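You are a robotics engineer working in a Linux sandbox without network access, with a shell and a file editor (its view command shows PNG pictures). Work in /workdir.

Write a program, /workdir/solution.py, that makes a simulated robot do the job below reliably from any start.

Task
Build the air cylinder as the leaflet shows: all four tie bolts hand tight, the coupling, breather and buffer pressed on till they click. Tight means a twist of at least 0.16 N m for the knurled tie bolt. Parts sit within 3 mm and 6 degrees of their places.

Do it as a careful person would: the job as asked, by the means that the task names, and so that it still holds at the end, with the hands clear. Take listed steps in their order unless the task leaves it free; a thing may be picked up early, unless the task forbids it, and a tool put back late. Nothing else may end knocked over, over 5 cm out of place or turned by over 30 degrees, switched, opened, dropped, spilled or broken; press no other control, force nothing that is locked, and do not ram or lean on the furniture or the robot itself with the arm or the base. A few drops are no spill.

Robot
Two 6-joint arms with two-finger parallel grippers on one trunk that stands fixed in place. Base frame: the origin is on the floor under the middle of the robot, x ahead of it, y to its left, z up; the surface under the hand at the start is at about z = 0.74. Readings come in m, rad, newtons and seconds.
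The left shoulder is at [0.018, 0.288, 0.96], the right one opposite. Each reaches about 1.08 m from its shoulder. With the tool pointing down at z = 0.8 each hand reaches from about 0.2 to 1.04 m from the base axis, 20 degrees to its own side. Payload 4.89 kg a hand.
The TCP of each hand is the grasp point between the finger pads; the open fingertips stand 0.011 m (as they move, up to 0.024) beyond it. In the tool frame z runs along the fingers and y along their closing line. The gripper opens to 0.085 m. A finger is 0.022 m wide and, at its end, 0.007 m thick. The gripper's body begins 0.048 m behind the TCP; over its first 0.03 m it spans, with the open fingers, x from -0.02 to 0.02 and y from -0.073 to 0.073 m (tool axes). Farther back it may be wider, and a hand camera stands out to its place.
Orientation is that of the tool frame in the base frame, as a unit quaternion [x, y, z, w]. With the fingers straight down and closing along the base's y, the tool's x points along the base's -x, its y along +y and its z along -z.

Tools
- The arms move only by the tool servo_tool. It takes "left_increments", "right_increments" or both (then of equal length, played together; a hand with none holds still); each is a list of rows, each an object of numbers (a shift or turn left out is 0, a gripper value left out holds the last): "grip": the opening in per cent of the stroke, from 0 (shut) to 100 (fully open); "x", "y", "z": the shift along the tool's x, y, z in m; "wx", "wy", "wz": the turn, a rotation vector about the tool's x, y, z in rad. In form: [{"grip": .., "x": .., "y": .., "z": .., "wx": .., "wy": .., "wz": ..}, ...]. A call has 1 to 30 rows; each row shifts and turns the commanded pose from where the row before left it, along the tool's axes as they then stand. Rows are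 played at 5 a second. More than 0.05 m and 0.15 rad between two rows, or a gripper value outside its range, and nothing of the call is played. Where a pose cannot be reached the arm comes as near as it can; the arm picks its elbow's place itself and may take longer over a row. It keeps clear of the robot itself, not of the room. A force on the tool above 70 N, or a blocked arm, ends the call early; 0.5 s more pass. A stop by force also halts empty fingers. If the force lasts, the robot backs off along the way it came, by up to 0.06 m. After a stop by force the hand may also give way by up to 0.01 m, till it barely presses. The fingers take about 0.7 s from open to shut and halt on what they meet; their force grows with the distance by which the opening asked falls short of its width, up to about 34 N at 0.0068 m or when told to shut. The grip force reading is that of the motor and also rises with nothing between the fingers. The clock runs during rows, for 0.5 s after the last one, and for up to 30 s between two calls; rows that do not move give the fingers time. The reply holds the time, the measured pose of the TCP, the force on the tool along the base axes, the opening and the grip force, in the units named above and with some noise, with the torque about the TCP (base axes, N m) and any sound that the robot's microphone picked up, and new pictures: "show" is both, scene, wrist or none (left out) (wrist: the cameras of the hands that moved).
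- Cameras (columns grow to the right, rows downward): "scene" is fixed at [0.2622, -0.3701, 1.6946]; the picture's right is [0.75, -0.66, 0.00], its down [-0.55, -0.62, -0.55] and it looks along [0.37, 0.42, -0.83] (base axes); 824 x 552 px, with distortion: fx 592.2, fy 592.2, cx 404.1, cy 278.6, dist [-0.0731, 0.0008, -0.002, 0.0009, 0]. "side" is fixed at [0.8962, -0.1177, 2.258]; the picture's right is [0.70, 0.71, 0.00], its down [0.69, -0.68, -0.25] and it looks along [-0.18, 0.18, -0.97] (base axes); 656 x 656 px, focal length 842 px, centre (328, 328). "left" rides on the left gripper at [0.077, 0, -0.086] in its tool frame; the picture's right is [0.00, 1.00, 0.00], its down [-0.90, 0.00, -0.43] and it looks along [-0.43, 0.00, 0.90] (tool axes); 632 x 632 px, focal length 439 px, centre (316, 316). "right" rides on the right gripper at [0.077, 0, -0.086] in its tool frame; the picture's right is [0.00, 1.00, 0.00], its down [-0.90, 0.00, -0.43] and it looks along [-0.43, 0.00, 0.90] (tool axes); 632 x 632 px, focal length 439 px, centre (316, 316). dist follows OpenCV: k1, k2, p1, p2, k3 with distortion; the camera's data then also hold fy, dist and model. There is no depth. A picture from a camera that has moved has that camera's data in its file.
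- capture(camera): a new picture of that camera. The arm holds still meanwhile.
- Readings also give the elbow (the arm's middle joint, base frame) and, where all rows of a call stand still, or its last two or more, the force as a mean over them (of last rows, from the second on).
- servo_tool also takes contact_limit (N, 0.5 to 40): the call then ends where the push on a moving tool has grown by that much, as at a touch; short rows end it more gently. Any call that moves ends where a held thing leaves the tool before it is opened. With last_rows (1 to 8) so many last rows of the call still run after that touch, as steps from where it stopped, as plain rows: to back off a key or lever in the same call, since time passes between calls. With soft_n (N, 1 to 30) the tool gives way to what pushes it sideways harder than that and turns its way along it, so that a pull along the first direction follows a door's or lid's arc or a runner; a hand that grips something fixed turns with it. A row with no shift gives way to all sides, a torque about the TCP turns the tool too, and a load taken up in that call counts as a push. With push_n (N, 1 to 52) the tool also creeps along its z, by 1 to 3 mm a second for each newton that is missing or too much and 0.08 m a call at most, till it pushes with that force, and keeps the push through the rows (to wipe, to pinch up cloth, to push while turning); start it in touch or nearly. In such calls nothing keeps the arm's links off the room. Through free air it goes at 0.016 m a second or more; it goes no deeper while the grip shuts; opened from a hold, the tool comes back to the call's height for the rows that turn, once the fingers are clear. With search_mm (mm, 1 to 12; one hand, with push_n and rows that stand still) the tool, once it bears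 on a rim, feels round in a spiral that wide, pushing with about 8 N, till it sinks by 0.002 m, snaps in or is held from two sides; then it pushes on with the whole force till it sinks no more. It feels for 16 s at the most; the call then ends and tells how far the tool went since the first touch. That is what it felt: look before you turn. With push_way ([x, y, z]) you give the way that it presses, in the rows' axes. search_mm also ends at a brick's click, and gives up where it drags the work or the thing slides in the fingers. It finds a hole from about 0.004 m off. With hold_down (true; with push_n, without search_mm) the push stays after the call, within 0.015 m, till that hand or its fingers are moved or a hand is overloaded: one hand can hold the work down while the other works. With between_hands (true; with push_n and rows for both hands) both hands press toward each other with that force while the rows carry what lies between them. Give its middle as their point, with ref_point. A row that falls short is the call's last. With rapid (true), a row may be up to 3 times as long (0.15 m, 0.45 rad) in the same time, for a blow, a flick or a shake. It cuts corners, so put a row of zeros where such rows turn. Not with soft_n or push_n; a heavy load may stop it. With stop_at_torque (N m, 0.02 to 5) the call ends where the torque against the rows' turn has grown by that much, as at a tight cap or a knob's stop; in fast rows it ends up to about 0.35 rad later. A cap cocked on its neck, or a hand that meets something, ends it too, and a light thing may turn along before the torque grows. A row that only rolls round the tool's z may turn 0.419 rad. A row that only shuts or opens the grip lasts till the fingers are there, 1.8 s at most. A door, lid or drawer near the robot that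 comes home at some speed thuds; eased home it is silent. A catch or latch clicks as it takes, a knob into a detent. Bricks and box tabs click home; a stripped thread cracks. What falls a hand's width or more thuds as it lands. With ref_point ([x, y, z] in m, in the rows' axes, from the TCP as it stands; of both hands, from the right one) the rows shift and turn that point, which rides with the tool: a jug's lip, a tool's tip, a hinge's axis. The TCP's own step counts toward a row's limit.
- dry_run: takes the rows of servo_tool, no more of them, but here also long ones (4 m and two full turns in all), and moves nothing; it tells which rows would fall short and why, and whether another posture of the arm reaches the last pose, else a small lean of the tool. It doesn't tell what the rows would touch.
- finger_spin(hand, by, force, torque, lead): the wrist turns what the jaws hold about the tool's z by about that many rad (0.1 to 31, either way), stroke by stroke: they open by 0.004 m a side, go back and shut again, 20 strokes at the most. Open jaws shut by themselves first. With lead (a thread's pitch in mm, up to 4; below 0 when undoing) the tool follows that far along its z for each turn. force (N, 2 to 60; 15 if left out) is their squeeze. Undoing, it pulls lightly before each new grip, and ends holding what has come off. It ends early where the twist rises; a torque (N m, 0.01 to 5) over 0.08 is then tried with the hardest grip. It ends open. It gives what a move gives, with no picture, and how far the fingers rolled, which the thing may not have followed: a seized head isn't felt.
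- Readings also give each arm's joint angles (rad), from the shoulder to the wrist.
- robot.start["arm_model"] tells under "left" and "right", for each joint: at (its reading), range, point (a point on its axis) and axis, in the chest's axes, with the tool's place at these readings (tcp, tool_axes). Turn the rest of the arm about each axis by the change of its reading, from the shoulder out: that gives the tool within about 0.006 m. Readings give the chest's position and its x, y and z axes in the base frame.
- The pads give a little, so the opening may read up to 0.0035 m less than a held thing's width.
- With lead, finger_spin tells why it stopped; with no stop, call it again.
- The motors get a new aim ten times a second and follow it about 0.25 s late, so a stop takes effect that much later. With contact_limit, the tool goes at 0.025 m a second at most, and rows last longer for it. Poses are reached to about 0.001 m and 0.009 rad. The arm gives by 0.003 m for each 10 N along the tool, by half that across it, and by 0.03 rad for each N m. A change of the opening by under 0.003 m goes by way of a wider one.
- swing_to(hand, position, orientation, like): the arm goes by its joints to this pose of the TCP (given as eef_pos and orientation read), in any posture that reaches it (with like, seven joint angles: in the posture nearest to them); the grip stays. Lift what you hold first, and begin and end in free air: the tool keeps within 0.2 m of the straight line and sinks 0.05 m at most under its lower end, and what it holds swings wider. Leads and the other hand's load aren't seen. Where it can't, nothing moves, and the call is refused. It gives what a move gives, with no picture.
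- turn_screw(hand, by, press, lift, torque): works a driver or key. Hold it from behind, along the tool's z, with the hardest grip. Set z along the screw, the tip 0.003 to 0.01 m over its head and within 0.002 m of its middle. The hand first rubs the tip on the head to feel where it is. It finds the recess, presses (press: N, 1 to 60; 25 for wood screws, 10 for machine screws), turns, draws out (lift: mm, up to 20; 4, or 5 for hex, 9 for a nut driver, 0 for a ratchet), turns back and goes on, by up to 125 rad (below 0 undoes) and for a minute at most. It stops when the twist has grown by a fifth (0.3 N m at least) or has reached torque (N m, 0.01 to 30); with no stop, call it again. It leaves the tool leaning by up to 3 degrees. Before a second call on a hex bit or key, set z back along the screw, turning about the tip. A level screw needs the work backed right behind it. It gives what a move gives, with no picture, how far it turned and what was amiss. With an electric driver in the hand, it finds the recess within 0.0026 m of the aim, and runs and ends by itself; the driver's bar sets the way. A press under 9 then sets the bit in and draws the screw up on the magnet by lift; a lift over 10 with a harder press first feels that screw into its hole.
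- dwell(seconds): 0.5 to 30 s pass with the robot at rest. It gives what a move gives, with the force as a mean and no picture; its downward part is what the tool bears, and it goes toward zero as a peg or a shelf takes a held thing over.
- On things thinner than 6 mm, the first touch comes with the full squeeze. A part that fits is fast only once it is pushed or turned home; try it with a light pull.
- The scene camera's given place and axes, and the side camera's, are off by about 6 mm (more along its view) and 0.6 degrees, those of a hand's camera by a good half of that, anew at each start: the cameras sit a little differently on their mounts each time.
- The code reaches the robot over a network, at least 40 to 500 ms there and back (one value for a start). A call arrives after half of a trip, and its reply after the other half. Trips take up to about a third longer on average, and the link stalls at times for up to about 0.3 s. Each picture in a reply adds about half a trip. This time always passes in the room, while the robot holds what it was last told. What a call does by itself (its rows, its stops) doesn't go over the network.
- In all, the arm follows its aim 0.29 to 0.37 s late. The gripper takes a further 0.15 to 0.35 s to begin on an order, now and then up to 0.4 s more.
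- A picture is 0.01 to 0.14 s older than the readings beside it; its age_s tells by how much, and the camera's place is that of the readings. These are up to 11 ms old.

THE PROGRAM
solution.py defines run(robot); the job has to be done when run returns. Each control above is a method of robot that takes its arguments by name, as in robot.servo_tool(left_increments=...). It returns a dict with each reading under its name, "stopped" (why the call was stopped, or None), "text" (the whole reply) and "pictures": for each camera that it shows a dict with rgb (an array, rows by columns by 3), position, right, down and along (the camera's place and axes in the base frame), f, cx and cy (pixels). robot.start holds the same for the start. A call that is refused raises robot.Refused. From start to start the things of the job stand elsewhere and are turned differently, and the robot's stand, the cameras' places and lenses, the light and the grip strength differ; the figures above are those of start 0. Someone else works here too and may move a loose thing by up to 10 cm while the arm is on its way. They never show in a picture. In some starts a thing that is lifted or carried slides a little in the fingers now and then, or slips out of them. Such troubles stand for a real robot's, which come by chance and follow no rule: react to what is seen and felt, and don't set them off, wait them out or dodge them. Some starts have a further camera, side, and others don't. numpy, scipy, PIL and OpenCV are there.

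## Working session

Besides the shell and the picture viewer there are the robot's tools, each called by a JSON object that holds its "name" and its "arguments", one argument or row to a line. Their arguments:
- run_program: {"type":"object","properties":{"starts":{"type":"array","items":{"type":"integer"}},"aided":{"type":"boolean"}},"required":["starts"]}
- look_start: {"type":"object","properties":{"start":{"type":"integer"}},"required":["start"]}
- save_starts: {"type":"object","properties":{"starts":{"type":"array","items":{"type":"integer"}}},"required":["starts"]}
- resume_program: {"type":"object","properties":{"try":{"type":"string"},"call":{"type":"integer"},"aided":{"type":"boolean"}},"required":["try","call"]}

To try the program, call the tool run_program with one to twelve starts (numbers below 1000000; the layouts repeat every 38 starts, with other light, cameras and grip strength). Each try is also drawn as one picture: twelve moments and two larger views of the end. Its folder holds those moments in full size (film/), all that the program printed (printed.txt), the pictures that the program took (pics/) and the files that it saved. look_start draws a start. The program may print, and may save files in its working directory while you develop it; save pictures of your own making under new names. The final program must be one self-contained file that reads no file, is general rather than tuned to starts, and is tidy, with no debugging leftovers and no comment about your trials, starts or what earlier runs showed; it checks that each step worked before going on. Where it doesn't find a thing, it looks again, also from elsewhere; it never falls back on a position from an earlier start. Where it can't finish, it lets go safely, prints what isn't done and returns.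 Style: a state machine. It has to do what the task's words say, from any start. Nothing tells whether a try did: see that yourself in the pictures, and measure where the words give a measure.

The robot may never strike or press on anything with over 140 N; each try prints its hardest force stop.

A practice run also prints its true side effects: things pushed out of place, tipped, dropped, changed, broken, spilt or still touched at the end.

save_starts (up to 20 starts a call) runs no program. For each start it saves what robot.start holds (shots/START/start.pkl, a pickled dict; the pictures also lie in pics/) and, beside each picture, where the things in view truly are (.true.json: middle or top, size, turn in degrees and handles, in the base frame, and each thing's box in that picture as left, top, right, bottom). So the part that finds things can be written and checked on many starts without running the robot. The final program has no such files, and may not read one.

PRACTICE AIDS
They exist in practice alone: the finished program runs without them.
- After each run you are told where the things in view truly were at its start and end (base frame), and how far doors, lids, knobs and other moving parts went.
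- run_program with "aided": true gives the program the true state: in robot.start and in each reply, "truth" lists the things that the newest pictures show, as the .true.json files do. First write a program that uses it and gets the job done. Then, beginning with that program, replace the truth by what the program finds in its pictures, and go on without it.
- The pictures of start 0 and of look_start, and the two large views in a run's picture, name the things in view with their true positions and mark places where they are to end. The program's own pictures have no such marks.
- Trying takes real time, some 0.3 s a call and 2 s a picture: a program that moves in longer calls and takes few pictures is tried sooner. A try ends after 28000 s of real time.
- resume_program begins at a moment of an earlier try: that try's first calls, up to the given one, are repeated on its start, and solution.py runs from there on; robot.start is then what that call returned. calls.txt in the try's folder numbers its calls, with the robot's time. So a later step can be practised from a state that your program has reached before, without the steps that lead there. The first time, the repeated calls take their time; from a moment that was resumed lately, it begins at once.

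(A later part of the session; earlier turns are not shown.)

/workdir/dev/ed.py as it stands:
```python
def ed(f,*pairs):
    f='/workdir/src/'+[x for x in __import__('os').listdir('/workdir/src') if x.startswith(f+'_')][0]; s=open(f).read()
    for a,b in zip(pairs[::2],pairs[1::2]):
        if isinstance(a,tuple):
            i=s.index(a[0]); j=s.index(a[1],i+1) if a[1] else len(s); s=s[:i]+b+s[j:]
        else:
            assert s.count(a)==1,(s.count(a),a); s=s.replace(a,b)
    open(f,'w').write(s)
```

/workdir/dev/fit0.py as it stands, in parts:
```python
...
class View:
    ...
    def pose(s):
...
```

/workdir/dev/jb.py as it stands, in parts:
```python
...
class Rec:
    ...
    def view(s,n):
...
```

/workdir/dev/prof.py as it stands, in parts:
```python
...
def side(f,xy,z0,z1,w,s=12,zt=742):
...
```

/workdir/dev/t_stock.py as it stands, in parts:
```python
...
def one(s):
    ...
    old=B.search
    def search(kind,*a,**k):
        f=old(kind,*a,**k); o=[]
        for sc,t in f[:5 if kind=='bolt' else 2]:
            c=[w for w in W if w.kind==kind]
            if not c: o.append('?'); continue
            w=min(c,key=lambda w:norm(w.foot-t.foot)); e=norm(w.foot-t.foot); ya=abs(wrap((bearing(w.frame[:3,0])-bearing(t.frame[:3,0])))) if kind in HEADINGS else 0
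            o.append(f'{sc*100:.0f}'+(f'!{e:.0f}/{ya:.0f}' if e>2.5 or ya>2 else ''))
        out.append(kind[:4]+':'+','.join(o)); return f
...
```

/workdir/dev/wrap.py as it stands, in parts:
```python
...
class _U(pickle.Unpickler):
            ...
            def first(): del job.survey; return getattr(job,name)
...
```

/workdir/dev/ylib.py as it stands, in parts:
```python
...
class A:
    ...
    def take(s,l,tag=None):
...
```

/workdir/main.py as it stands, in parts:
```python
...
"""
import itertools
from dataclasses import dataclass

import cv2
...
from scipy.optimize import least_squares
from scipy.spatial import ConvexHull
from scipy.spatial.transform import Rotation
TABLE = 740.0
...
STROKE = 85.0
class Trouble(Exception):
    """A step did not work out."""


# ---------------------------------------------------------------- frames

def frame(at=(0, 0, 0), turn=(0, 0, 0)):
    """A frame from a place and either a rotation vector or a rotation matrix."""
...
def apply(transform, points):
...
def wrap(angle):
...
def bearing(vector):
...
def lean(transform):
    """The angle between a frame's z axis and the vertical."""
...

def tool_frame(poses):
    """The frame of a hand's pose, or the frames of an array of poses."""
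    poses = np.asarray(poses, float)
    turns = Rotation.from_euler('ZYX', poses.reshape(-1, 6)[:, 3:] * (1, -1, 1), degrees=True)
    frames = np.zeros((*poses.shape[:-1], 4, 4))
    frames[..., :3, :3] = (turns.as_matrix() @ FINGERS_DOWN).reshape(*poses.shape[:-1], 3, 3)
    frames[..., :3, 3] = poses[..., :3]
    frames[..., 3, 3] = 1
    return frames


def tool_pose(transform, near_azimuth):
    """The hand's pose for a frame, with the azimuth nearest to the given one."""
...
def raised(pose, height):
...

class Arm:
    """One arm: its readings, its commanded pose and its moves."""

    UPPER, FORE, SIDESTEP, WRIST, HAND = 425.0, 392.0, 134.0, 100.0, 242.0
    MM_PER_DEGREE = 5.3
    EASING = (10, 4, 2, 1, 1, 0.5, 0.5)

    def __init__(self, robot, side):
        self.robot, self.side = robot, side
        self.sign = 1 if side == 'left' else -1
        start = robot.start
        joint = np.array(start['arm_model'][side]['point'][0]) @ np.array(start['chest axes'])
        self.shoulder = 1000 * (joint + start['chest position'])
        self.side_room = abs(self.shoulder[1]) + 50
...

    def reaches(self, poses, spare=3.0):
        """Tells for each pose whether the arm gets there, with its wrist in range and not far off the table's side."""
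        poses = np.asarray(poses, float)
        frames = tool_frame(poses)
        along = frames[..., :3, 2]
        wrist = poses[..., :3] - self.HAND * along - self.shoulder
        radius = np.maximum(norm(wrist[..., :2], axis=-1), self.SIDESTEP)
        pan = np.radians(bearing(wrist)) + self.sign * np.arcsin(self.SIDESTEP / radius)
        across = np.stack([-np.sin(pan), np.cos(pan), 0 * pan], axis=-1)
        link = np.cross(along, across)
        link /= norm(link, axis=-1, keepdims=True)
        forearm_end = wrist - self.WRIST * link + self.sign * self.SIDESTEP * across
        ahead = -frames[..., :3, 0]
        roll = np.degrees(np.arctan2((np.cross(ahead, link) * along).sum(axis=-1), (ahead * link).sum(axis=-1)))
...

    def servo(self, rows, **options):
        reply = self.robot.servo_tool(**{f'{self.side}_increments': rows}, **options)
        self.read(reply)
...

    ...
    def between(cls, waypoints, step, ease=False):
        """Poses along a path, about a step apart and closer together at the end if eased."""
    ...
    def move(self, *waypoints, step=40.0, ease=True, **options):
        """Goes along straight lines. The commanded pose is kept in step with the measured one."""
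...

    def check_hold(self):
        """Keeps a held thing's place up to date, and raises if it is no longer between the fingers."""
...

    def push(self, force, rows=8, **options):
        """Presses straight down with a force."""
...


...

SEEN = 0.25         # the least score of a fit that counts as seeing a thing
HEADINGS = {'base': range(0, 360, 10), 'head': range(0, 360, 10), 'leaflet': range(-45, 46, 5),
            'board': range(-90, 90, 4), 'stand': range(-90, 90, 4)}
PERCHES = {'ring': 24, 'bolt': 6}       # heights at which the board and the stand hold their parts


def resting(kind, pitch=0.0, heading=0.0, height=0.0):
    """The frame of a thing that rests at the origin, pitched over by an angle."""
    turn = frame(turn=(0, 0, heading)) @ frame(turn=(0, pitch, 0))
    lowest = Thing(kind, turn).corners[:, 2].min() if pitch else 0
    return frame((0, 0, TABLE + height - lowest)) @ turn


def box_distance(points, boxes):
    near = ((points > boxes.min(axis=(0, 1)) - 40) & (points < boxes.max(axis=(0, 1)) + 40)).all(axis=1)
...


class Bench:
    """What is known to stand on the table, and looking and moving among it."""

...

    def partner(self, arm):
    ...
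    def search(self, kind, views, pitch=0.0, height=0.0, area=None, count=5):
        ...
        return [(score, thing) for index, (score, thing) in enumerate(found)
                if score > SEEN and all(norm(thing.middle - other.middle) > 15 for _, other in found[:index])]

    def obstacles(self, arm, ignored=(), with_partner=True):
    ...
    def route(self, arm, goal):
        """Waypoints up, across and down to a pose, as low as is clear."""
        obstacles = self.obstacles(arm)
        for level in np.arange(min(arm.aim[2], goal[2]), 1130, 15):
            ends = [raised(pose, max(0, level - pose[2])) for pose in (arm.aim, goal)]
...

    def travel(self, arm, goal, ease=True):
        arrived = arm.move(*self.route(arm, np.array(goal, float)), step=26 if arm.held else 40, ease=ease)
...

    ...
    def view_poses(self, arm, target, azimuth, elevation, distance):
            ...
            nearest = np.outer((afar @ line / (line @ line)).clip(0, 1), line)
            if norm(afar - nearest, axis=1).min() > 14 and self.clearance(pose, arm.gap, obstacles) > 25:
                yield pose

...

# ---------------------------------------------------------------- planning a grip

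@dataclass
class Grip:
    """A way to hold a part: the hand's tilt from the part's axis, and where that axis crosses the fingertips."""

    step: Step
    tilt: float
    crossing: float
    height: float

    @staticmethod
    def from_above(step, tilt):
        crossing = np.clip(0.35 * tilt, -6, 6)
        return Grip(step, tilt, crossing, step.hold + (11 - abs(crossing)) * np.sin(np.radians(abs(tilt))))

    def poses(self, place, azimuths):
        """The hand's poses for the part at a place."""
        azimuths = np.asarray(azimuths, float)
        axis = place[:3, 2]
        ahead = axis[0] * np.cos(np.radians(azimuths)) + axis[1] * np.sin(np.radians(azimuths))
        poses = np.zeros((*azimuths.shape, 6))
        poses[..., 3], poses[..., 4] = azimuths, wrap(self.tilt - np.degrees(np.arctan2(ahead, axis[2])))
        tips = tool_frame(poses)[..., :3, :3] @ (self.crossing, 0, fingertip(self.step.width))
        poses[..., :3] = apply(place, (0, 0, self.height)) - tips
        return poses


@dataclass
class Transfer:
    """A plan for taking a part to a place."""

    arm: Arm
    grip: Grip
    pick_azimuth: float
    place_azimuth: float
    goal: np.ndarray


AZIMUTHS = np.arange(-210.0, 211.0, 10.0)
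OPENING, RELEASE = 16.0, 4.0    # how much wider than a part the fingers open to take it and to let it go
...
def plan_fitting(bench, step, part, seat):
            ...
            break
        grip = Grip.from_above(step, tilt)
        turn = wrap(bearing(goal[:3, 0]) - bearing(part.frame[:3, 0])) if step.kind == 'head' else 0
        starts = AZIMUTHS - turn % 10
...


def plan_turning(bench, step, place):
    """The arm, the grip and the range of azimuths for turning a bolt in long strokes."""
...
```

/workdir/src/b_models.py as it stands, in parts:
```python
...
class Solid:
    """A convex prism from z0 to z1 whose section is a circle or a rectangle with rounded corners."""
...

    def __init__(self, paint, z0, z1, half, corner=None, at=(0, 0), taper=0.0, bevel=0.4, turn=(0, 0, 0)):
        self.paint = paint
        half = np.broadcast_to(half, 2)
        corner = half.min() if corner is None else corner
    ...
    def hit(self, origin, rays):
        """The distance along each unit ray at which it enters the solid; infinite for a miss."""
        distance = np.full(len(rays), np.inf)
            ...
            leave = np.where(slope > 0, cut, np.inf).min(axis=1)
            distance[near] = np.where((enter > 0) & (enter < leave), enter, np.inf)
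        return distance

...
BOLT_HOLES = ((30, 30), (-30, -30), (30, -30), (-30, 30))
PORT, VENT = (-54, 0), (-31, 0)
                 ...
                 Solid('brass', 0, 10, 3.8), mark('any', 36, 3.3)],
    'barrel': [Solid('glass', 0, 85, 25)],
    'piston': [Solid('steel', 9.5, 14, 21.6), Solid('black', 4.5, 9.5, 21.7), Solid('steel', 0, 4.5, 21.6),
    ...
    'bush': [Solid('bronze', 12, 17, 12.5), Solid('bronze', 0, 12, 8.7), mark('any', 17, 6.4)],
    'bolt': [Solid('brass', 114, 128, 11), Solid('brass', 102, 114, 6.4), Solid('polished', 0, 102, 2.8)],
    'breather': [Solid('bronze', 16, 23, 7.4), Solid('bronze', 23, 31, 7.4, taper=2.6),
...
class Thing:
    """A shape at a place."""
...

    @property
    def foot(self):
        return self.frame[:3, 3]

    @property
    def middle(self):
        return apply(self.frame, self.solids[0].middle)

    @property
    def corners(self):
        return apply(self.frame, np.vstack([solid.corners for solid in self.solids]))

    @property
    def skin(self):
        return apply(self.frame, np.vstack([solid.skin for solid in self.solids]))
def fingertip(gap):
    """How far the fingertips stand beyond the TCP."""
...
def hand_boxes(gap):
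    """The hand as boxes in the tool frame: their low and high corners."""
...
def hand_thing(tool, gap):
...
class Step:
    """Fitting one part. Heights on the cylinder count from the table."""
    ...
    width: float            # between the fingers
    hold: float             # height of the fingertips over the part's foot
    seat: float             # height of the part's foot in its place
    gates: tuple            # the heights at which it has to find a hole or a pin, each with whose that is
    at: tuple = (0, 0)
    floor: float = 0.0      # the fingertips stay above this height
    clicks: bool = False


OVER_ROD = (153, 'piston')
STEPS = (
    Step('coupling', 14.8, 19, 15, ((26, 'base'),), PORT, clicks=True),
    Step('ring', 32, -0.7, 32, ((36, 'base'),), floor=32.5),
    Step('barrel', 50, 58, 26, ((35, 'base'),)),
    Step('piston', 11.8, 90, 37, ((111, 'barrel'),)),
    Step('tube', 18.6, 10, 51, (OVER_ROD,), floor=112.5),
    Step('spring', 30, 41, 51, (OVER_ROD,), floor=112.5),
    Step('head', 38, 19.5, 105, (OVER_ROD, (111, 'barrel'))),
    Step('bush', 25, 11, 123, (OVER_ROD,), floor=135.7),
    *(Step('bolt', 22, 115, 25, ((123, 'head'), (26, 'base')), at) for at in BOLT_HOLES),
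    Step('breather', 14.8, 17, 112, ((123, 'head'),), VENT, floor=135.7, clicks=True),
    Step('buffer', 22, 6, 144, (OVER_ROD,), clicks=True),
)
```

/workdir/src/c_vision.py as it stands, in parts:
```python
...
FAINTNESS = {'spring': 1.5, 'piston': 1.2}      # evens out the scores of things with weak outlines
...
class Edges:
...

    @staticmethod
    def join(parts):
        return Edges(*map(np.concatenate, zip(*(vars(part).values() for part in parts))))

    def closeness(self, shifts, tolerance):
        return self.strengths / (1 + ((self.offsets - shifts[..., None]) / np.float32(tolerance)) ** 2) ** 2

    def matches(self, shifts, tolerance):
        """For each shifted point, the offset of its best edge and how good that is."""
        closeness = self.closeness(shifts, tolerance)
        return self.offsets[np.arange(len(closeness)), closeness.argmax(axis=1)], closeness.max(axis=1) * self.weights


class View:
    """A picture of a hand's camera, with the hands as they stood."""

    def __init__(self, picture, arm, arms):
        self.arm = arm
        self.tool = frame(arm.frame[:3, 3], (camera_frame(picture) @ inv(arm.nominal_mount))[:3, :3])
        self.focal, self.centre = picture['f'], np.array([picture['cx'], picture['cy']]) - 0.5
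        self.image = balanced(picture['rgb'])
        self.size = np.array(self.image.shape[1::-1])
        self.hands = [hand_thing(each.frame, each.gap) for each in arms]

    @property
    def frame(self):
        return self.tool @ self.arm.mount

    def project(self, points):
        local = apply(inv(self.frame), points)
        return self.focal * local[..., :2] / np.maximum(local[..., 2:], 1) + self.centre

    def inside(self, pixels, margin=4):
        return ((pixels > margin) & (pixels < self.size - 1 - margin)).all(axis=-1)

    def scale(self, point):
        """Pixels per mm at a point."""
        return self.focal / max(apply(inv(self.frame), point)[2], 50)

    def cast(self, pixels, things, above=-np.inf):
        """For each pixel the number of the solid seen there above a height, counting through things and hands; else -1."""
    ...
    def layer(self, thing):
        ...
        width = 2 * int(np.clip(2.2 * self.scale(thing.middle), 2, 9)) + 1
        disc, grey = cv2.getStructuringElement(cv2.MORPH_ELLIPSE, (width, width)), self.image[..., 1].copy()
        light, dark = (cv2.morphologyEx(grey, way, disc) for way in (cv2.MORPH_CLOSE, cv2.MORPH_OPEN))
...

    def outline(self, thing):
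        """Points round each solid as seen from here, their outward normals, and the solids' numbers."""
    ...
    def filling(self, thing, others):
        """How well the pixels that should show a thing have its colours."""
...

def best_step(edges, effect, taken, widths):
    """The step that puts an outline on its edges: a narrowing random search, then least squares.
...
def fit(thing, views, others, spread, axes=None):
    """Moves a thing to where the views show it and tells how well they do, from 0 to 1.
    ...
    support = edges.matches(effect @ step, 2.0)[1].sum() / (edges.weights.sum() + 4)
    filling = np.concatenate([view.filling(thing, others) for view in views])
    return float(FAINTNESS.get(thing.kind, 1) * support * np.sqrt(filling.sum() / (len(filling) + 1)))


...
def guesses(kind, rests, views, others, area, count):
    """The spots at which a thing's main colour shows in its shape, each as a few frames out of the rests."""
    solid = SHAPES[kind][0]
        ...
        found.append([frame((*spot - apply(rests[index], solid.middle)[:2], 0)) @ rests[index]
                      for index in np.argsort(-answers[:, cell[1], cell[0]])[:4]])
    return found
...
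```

View /workdir/tmp/m.png

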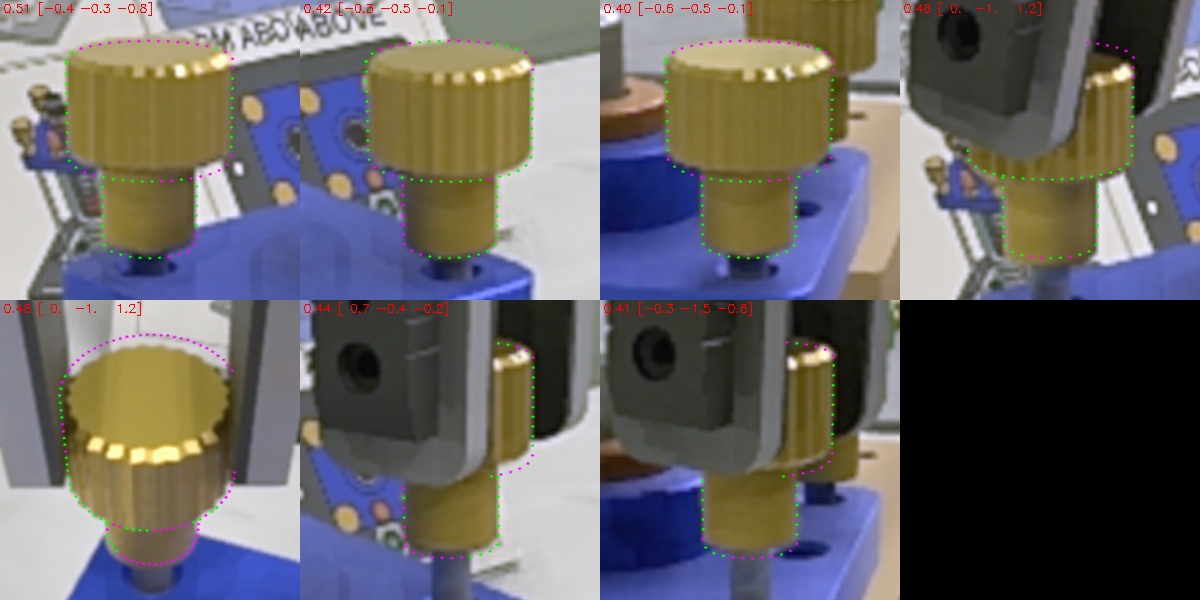

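```bash
cd /workdir/dev; cp -r ../src ../tmp/src_016; python - <<'E'
from ed import ed
ed('a',
'''def tool_frame(poses):''','''def lying(transform):
    return 35 < lean(transform) < 145


def aligning(vector, onto):
    """The smallest rotation matrix that turns one direction onto another."""
    return Rotation.align_vectors([onto], [vector])[0].as_matrix()


def tool_frame(poses):''',
'import itertools\n','import itertools\nfrom collections import Counter\n')
ed('b',
'''taper=0.0, bevel=0.4, turn=(0, 0, 0)):
        self.paint = paint
''','''taper=0.0, bevel=0.4, bore=0.0, turn=(0, 0, 0)):
        self.paint, self.bore = paint, bore
''',
'''            distance[near] = np.where((enter > 0) & (enter < leave), enter, np.inf)
''','''            hollow = norm((origin + enter[:, None] * rays[near])[:, :2], axis=1) < self.bore
            distance[near] = np.where((enter > 0) & (enter < leave), np.where(hollow, leave, enter), np.inf)
''',
"at which it enters the solid","at which it meets the solid",
"[Solid('glass', 0, 85, 25)]","[Solid('glass', 0, 85, 25, bore=22)]",
"[Solid('brass', 114, 128, 11), Solid('brass', 102, 114, 6.4), Solid('polished', 0, 102, 2.8)]",
"[Solid('brass', 114, 128, 10.9, bevel=1.2), Solid('brass', 102, 114, 6.1, bevel=0.7),\n             Solid('polished', 0, 102, 2.8)]",
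'''    @property
    def skin(self):
        return apply(self.frame, np.vstack([solid.skin for solid in self.solids]))
''','''    @property
    def top(self):
        return self.corners[:, 2].max()

    @property
    def skin(self):
        return apply(self.frame, np.vstack([solid.skin for solid in self.solids]))

    def depth(self, points):
        """How deep the deepest of some points lies inside the thing."""
        local = apply(inv(self.frame), points[norm(points - self.middle, axis=1) < 130])
        return max(-(local @ solid.planes[:, :3].T + solid.planes[:, 3]).max(axis=1).min(initial=0)
                   for solid in self.solids)
''',
('''    hold: float   ''',''),'''    hold: float             # height of the fingertips over the part's foot
    waist: float            # the same for picking it up when it has fallen over
    seat: float             # height of the part's foot in its place
    gates: tuple            # the heights at which it has to find a hole or a pin, each with whose that is
    at: tuple = (0, 0)
    floor: float = 0.0      # the fingertips stay above this height
    clicks: bool = False


OVER_ROD = (153, 'piston')
BOLTS = tuple(Step('bolt', 22, 115, 106, 25, ((123, 'head'), (26, 'base')), at) for at in BOLT_HOLES)
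STEPS = (
    Step('coupling', 14.8, 19, 14.5, 15, ((26, 'base'),), PORT, clicks=True),
    Step('ring', 32, -0.7, 0.8, 32, ((36, 'base'),), floor=32.5),
    Step('barrel', 50, 58, 35, 26, ((35, 'base'),)),
    Step('piston', 11.8, 90, 45, 37, ((111, 'barrel'),)),
    Step('tube', 18.6, 10, 2, 51, (OVER_ROD,), floor=112.5),
    Step('spring', 30, 41, 20, 51, (OVER_ROD,), floor=112.5),
    Step('head', 38, 19.5, 19.5, 105, (OVER_ROD, (111, 'barrel'))),
    Step('bush', 25, 11, 4, 123, (OVER_ROD,), floor=135.7),
    *BOLTS,
    Step('breather', 14.8, 17, 11.5, 112, ((123, 'head'),), VENT, floor=135.7, clicks=True),
    Step('buffer', 22, 6, 1.5, 144, (OVER_ROD,), clicks=True),
)

''')
ed('d',
('''    def reaches(self''','''    def servo('''),'''    def posture(self, poses):
        """For each pose, the wrist's three joints from the hand back, the shoulder's pan and the hand's roll."""
        frames = tool_frame(poses)
        along, ahead = frames[..., :3, 2], -frames[..., :3, 0]
        wrist = frames[..., :3, 3] - self.HAND * along
        radius = np.maximum(norm((wrist - self.shoulder)[..., :2], axis=-1), self.SIDESTEP)
        pan = np.radians(bearing(wrist - self.shoulder)) + self.sign * np.arcsin(self.SIDESTEP / radius)
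        across = np.stack([-np.sin(pan), np.cos(pan), 0 * pan], axis=-1)
        link = np.cross(along, across)
        link /= norm(link, axis=-1, keepdims=True)
        roll = np.arctan2((np.cross(ahead, link) * along).sum(axis=-1), (ahead * link).sum(axis=-1))
        bend = wrist - self.WRIST * link
        return (wrist, bend, bend + self.sign * self.SIDESTEP * across), np.degrees(pan), np.degrees(roll)

    def reaches(self, poses, spare=3.0):
        """Tells for each pose whether the arm gets there, with its wrist in range and not far off the table's side."""
        (wrist, _, forearm_end), pan, roll = self.posture(poses)
        return ((norm(forearm_end - self.shoulder, axis=-1) < self.UPPER + self.FORE - 2 - spare)
                & (norm((wrist - self.shoulder)[..., :2], axis=-1) > 330) & (np.abs(poses[..., 4]) < 70)
                & (np.abs(roll) < 170 - spare) & (np.abs(poses[..., 3] - pan - roll) < 90)
                & (self.sign * forearm_end[..., 1] < self.side_room - spare))

    def clearance(self, pose, gap, obstacles, loaded=False):
        """The distance from some points and from the table of the hand, the wrist and, if loaded, the held thing."""
        tool = tool_frame(pose)
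        room = box_distance(tool, hand_boxes(gap), obstacles)
        if loaded:
            corners = Thing(self.held.kind, np.eye(4)).corners
            room = min(room, box_distance(tool @ self.in_hand, np.array([[corners.min(0), corners.max(0)]]), obstacles))
        for joint in self.posture(pose)[0]:
            high = obstacles[obstacles[:, 2] > joint[2] - 100]
            room = min(room, norm(high - joint, axis=1).min(initial=joint[2] - TABLE) - self.JOINT)
        return room

''',
"    MM_PER_DEGREE = 5.3\n","    JOINT = 70.0\n    MM_PER_DEGREE = 5.3\n",
'''class Arm:''','''def box_distance(place, boxes, points):
    """The distance, up to 40 mm, of some boxes from the nearest point and from the table."""
    points = apply(inv(place), points)
    near = ((points > boxes.min(axis=(0, 1)) - 40) & (points < boxes.max(axis=(0, 1)) + 40)).all(axis=1)
    lowest = (boxes * place[2, :3]).min(axis=1).sum(axis=1).min() + place[2, 3]
    gaps = np.maximum(boxes[:, 0] - points[near, None], points[near, None] - boxes[:, 1]).max(axis=2)
    return gaps.min(initial=min(40, lowest - TABLE))


class Arm:''',
('''    def check_hold''','''    def push('''),'''    def take(self, part, height):
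        """Notes a part as held at a height over its foot: the pads centre it and square it to the closing line."""
        local, flat = inv(self.frame) @ part.frame, np.array([1, 0, 1])
        turn = aligning(local[:3, 2], local[:3, 2] * flat) @ local[:3, :3]
        self.held, self.in_hand = part, frame(apply(local, (0, 0, height)) * flat, turn) @ frame((0, 0, -height))
        self.clicked = False

    def check_hold(self):
        """Keeps a held thing's place up to date, and raises if it is no longer between the fingers."""
        part = self.held
        if part:
            part.frame = self.frame @ self.in_hand
            if self.gap < 3:
                self.held = None
                raise Slip(f'the {part.kind} slipped out of the fingers')

    def pose_for(self, place, like):
        """The pose, like a given one, that holds the part at a place. Only the head's turn about its axis matters."""
        turn = (tool_frame(like) @ self.in_hand)[:3, :3]
        turn = place[:3, :3] if self.held.kind == 'head' else aligning(turn[:, 2], place[:3, 2]) @ turn
        return tool_pose(frame(place[:3, 3], turn) @ inv(self.in_hand), like[3])

    def lower(self, pose, force=5):
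        """Goes down to a pose until something resists. Tells by how much the hand stayed above it."""
        self.move(pose, step=3.5, ease=False, contact_limit=force)
        self.check_hold()
        return self.pose[2] - pose[2]

    def rise(self, height, step=8.0):
        self.move(raised(self.aim, max(height, 0)), step=step, ease=False)
        self.check_hold()

''')
ed('a','''    """A step did not work out."""
''','''    """A step did not work out."""


class Slip(Trouble):
    """A part left the fingers."""
''')
ed('e',
('SEEN = 0.25','def resting'),'''SEEN = 0.25         # the least score of a fit that counts as seeing a thing
HEADINGS = {'base': range(0, 360, 10), 'head': range(0, 360, 10), 'leaflet': range(-45, 46, 5),
            'board': range(-90, 90, 4), 'stand': range(-90, 90, 4)}
PERCHES = {'ring': ('board', 24), 'bolt': ('stand', 6)}     # the holders of parts, and how high they hold them
FALLEN = {'coupling': 93, 'barrel': 90, 'piston': 99, 'tube': 90, 'spring': 90, 'bush': 72, 'bolt': 86,
          'breather': 92, 'buffer': 90}                     # the pitch at which a part lies on its side
HALO = np.array([(x, y, 0) for x in range(-100, 101, 20) for y in range(-100, 101, 20) if np.hypot(x, y) <= 100])


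''',
('def box_distance','class Bench'),'',
('    def search(','    def travel('),'''    @staticmethod
    def nearest_views(views, spot):
        near = [view for view in views if view.inside(view.project(spot), -30)]
        return sorted(near, key=lambda view: norm(view.frame[:3, 3] - spot))[:6]

    def follow(self, thing, views, doubt):
        """Moves a resting thing to where the views show it nearby, if they do. Tells how well they do."""
        before, axes = thing.frame, frame(thing.middle, (0, 0, bearing(thing.frame[:3, 2])))
        if lying(before):
            spread = (doubt, doubt, 0.3, 0, 1, 100 * doubt / np.ptp(thing.corners @ before[:3, 2]))
        else:
            spread = (doubt, doubt, 0, 0, 0, min(doubt, 4) * (thing.kind in HEADINGS))
        score = fit(thing, self.nearest_views(views, thing.middle), self.things, spread, axes)
        if score < SEEN:
            thing.frame = before
        return score

    def search(self, kind, views, pitch=0.0, height=0.0, area=None, count=5):
        """Things of a kind that the views show resting in one way, apart from the known ones, as (score, thing)."""
        headings = HEADINGS.get(kind, range(0, 360, 6 if kind == 'bolt' else 15) if pitch % 180 else [0])
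        rests = [resting(kind, pitch, heading, height) for heading in headings]
        found = []
        for frames in guesses(kind, rests, views, self.things, self.area if area is None else area, count):
            things = [Thing(kind, place) for place in frames]
            if pitch % 180:
                near = self.nearest_views(views, things[0].middle)[:3]
                things.sort(key=lambda thing: -filling(thing, near, self.things))
            scores = [self.follow(thing, views, 3 + 0.12 * np.ptp(thing.solids[0].corners[:, 2])) for thing in things[:4]]
            found.append((max(scores), things[np.argmax(scores)]))
        return sorted((entry for entry in found if entry[0] > SEEN), key=lambda entry: -entry[0])

    def candidates(self, kind, views, thorough, area=None):
        """Things of a kind that the views show as they were laid out or, if thorough, also as they may have fallen."""
        area = self.area if area is None else area
        holder, perch = PERCHES.get(kind, (None, 0))
        ways = [(0, perch, area)]
        if thorough and any(step.kind == kind for step in STEPS):
            levels = [(0, area)]
            for thing in self.things:
                for solid in thing.solids[:{'base': 2, 'board': 1, 'stand': 1}.get(thing.kind, 0)]:
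                    corners = apply(thing.frame, solid.corners)
                    patch = np.array([corners.min(axis=0), corners.max(axis=0)])
                    levels.append((patch[1, 2] - TABLE, (patch[:, :2] + [[-15], [15]]).clip(*area)))
            pitches = {FALLEN[kind]} if kind == 'bolt' else {0, FALLEN.get(kind, 0)}
            ways += [(pitch, height, patch) for pitch in pitches for height, patch in levels
                     if (pitch, height) != (0, perch) and np.ptp(patch, axis=0).min() > 10]
        solid = np.vstack([thing.skin for thing in self.things if thing.kind not in (holder, 'leaflet')])
        return [(score, thing) for pitch, height, patch in ways
                for score, thing in self.search(kind, views, pitch, height, patch, 6 if patch is area and kind not in HEADINGS else 2)
                if thing.depth(solid) < 3]

    def obstacles(self, ignored, hand=None):
        """Points on all things but one, and on an arm's open hand."""
        things = [thing for thing in self.things if thing is not ignored]
        return np.vstack([thing.skin for thing in things + ([hand_thing(hand.frame, STROKE)] if hand else [])])

    def route(self, arm, goal):
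        """Waypoints up, across and down to a pose, high enough to clear loose things even if they were moved."""
        halos = [(*thing.middle[:2], thing.top) + HALO for thing in self.things
                 if thing is not arm.held and thing.kind in ('barrel', 'piston', 'spring') and thing.foot[2] < TABLE + 3]
        obstacles = np.vstack([self.obstacles(arm.held, self.partner(arm)), *halos])
        best, most = None, 3
        for level in np.arange(min(arm.aim[2], goal[2]), 1130, 15):
            ends = [raised(pose, max(0, level - pose[2])) for pose in (arm.aim, goal)]
            across = arm.between(ends, 75)
            for _ in range(40):
                beyond = ~arm.reaches(across, spare=1)
                inward = (400, arm.sign * 300) - across[beyond, :2]
                across[beyond, :2] += 5 * inward / norm(inward, axis=1, keepdims=True)
                if not beyond.any():
                    room = min(arm.clearance(pose, arm.gap, obstacles, arm.held) for pose in arm.between(across, 20))
                    if room > most:
                        best, most = [*across, goal], room
                    break
            if most > 16:
                break
        if best is None:
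            raise Trouble(f'the {arm.side} arm has no clear way')
        return best

''',
'''        obstacles = self.obstacles(arm)
        afar''','''        obstacles = self.obstacles(None, self.partner(arm))
        afar''',
'''and self.clearance(pose, arm.gap, obstacles) > 25:''','''and all(
                    arm.clearance(raised(pose, height), STROKE, obstacles) > 25 for height in (0, 60, 120, 180)):''',
('# ---------------------------------------------------------------- planning a grip','def plan_turning'),
'''# ---------------------------------------------------------------- planning a grip

AZIMUTHS = np.arange(-210.0, 211.0, 10.0)
OPENING, RELEASE = 16.0, 4.0    # how much wider than a part the fingers open to take it and to let it go


class Grip:
    """A way to hold a part: the hand's tilt from the part's axis, and the fingertips' height over its foot.

    For a part on its side, the fingertips go no more than some room beyond its axis.
    """

    def __init__(self, step, tilt, hold, room=np.inf):
        self.width, self.tilt, self.hold = step.width, tilt, hold
        inset = min(0.35 * abs(tilt), 6, room / np.cos(np.radians(tilt)) - 11)
        self.crossing = np.sign(tilt) * inset
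        self.height = hold + (11 - inset) * np.sin(np.radians(abs(tilt)))

    def poses(self, place, azimuths):
        """The hand's poses for the part at a place."""
        azimuths = np.asarray(azimuths, float)
        axis = place[:3, 2]
        ahead = axis[0] * np.cos(np.radians(azimuths)) + axis[1] * np.sin(np.radians(azimuths))
        poses = np.zeros((*azimuths.shape, 6))
        poses[..., 3], poses[..., 4] = azimuths, wrap(self.tilt - np.degrees(np.arctan2(ahead, axis[2])))
        tips = tool_frame(poses)[..., :3, :3] @ (self.crossing, 0, fingertip(self.width))
        poses[..., :3] = apply(place, (0, 0, self.height)) - tips
        return poses

    def costs(self, arm, place, azimuths, rise, extra, obstacles):
        """How awkward it is to come down on a part at each azimuth; infinite where the hand can't."""
        poses = self.poses(place, azimuths)
        costs = np.full(len(poses), np.inf)
        for index in np.flatnonzero(arm.reaches(poses) & arm.reaches(raised(poses, rise))):
            near = obstacles[obstacles[:, 2] > poses[index, 2] - 26]
            room = min(arm.clearance(raised(poses[index], height), self.width + extra, near) for height in (0, 25, 55))
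            if room > 0.4:
                costs[index] = 60 / min(room, 15)
        return costs


@dataclass
class Transfer:
    """A plan for taking a part to its seat, or to a spot on the table from where it can go on."""

    arm: Arm
    grip: Grip
    pick_azimuth: float
    place_azimuth: float
    goal: np.ndarray
    final: bool


def plan_transfer(bench, step, part, grips, place, final):
    """Chooses the arm, the grip and the azimuths for taking a part to a place; None if there are none."""
    def azimuths(at, offset=0):
        return bearing(at[:3, 2]) + np.arange(-360, 361, 180) if lying(at) else AZIMUTHS + offset

    obstacles = bench.obstacles(part)
    turn = wrap(bearing(place[:3, 0]) - bearing(part.frame[:3, 0])) if step.kind == 'head' else 0
    starts, ends = azimuths(part.frame, -turn % 10), azimuths(place)
    best, least = None, np.inf
    for grip, arm in itertools.product(grips, bench.arms):
        if abs(grip.tilt) > least:
            break
        goal = frame((0, 0, final * max(0, step.floor - grip.hold - step.seat))) @ place
        placing = grip.costs(arm, goal, ends, TABLE + step.gates[0][0] + 22 - goal[2, 3] if final else 65, RELEASE, obstacles)
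        if np.isinf(placing).all():
            continue
        picking = grip.costs(arm, part.frame, starts, 65, OPENING, obstacles)
        picking += 0.03 * np.abs(starts - bearing(part.foot - arm.shoulder)) + 0.01 * norm(part.foot - arm.shoulder)
        costs = abs(grip.tilt) + picking[:, None] + placing + 0.06 * np.abs(ends + arm.sign * 20)
        if step.kind == 'head':
            costs[np.abs(wrap(ends - starts[:, None] - turn)) > 1] = np.inf
        if costs.min() < least:
            pick, put = np.unravel_index(costs.argmin(), costs.shape)
            best, least = Transfer(arm, grip, starts[pick], ends[put], goal, final), costs.min()
    return best


def free_spots(bench, part):
    """A few roomy spots on the table, near a part and well within reach."""
    obstacles = cKDTree(bench.obstacles(part)[:, :2])
    spots = np.array(list(itertools.product(np.arange(bench.area[0, 0] + 70, 900, 15), range(-360, 361, 15))))
    merits = np.minimum(obstacles.query(spots)[0], 90) - 0.04 * norm(spots - part.middle[:2], axis=1) - 0.05 * np.abs(spots[:, 1])
    for _ in range(5):
        spot = spots[merits.argmax()]
        merits[norm(spots - spot, axis=1) < 70] = -np.inf
        yield frame((*spot, 0))


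def possible_transfers(bench, step, part, seat):
    """Plans, or None for each that fails: straight to the seat, else stood on a free spot, else laid down anew."""
    if lying(part.frame):
        room = apply(part.frame, (0, 0, step.waist + 8))[2] - part.corners[:, 2].min() - 1.5
        grips = [Grip(step, tilt, step.waist, room) for tilt in (30, 35, 40, 45, 50, 60)]
    else:
        hold = max(step.hold, 1.2) if part.foot[2] < TABLE + 22 else step.hold
        grips = [Grip(step, tilt, hold) for tilt in range(0, 56, 5)]
    if step.kind == 'bolt' or not lying(part.frame):
        yield plan_transfer(bench, step, part, grips, seat, True)
    spots = list(free_spots(bench, part))
    if step.kind != 'bolt':
        for spot, turn in itertools.product(spots, (0, 60, -60, 120, -120) if step.kind == 'head' else [0]):
            yield plan_transfer(bench, step, part, grips, spot @ resting(step.kind, 0, turn), False)
    if lying(part.frame):
        steep = [Grip(step, tilt, step.waist, room) for tilt in (70, -70)]
        for spot, heading in itertools.product(spots, (70, -70, 110, -110, 30, -30)):
            laid = Thing(step.kind, spot @ resting(step.kind, FALLEN[step.kind], heading))
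            laid.frame = frame((*(spot[:2, 3] - laid.skin.mean(axis=0)[:2]), 0)) @ laid.frame
            onward = (seat, True) if step.kind == 'bolt' else (spot @ resting(step.kind), False)
            if plan_transfer(bench, step, laid, grips, *onward):
                yield plan_transfer(bench, step, part, steep, laid.frame, False)


''',
'Grip.from_above(step, tilt)\n        arm','Grip(step, tilt, step.hold)\n        arm')
ed('a','import ConvexHull','import ConvexHull, cKDTree')
ed('c',
'''    filling = np.concatenate([view.filling(thing, others) for view in views])
    return float(FAINTNESS.get(thing.kind, 1) * support * np.sqrt(filling.sum() / (len(filling) + 1)))
''','''    return float(FAINTNESS.get(thing.kind, 1) * support * np.sqrt(filling(thing, views, others)))
''',
'''def best_step(''','''def filling(thing, views, others):
    shares = np.concatenate([view.filling(thing, others) for view in views] + [[0]])
    return shares.mean()


def best_step(''',
"cell[0]])[:4]])","cell[0]])])",
"each as a few frames out of the rests.","each as the rests there, best first.",
'''        self.hands = [hand''','''        self.layers = {}
        self.hands = [hand''',
('        disc, grey = ','    def outline'),'''        if width not in self.layers:
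            disc, grey = cv2.getStructuringElement(cv2.MORPH_ELLIPSE, (width, width)), self.image[..., 1].copy()
            light, dark = (cv2.morphologyEx(grey, way, disc) for way in (cv2.MORPH_CLOSE, cv2.MORPH_OPEN))
            self.layers[width] = cv2.GaussianBlur(cv2.merge([light, dark, dark]), (0, 0), width / 8)
        return self.layers[width]

''')
E
cat t_stock.py
```

```text
from ds import *
def one(s):
    A,V,W,T=load(s,False); t0=time.time(); V=V[:12]; out=[]
    tb=[w for w in W if w.kind=='base'][0]
    V=[v for v in V if abs(v.frame[1,3]-tb.foot[1])<520]
    J=Job(A['left'].robot); B=J.bench; B.arms=(A['left'],A['right']); B.measure_table(V); out.append(f'{s} area {(B.area-tb.foot[:2]).ravel()}')
    if ('leaflet',0) in T:
        t=T['leaflet',0]; W=[w for w in W if w.kind!='leaflet']+[Thing('leaflet',frame([*np.array(t['centre'][:2])*1000,740],(0,0,t['yaw']+90))@frame((-96.5,0,0)))]
    old=B.search
    def search(kind,*a,**k):
        f=old(kind,*a,**k); o=[]
        for sc,t in f[:5 if kind=='bolt' else 2]:
            c=[w for w in W if w.kind==kind]
            if not c: o.append('?'); continue
            w=min(c,key=lambda w:norm(w.foot-t.foot)); e=norm(w.foot-t.foot); ya=abs(wrap((bearing(w.frame[:3,0])-bearing(t.frame[:3,0])))) if kind in HEADINGS else 0
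            o.append(f'{sc*100:.0f}'+(f'!{e:.0f}/{ya:.0f}' if e>2.5 or ya>2 else ''))
        out.append(kind[:4]+':'+','.join(o)); return f
    B.search=search
    for k in('base','leaflet'): B.things+=[t for _,t in B.search(k,V,count=3)[:1]]
    for h,m in pickle.load(open(f'tmp/mount{s}.pkl','rb')).items(): A[h].mount=m
    J.base=tb; J.views=V; J.take_stock(); t1=time.time(); out.append('\n    ')
    for st in STEPS:
        c=[t for t in B.things if t.kind==st.kind and t not in J.built.values()]
        if not c: continue
        p=min(c,key=lambda t:norm(t.foot-tb.foot)); pl=plan_fitting(B,st,p,J.seat(st)); p.frame=J.seat(st); J.built[st]=p
        out.append(st.kind[:4]+':'+(f'{pl.arm.side[0]}{pl.grip.tilt}/{pl.pick_azimuth:.0f}/{pl.place_azimuth:.0f}' if pl else 'NONE'))
        if st.kind=='bolt': a,g,x,y=plan_turning(B,st,p.frame); out.append(f'({g.tilt},{x-y:.0f})'); p.frame=frame((0,0,-4))@p.frame
    return ' '.join(out)+f' {t1-t0:.0f}+{time.time()-t1:.0f}s'
from multiprocessing import Pool
for r in Pool(2).imap(one,STARTS): print(r)
```

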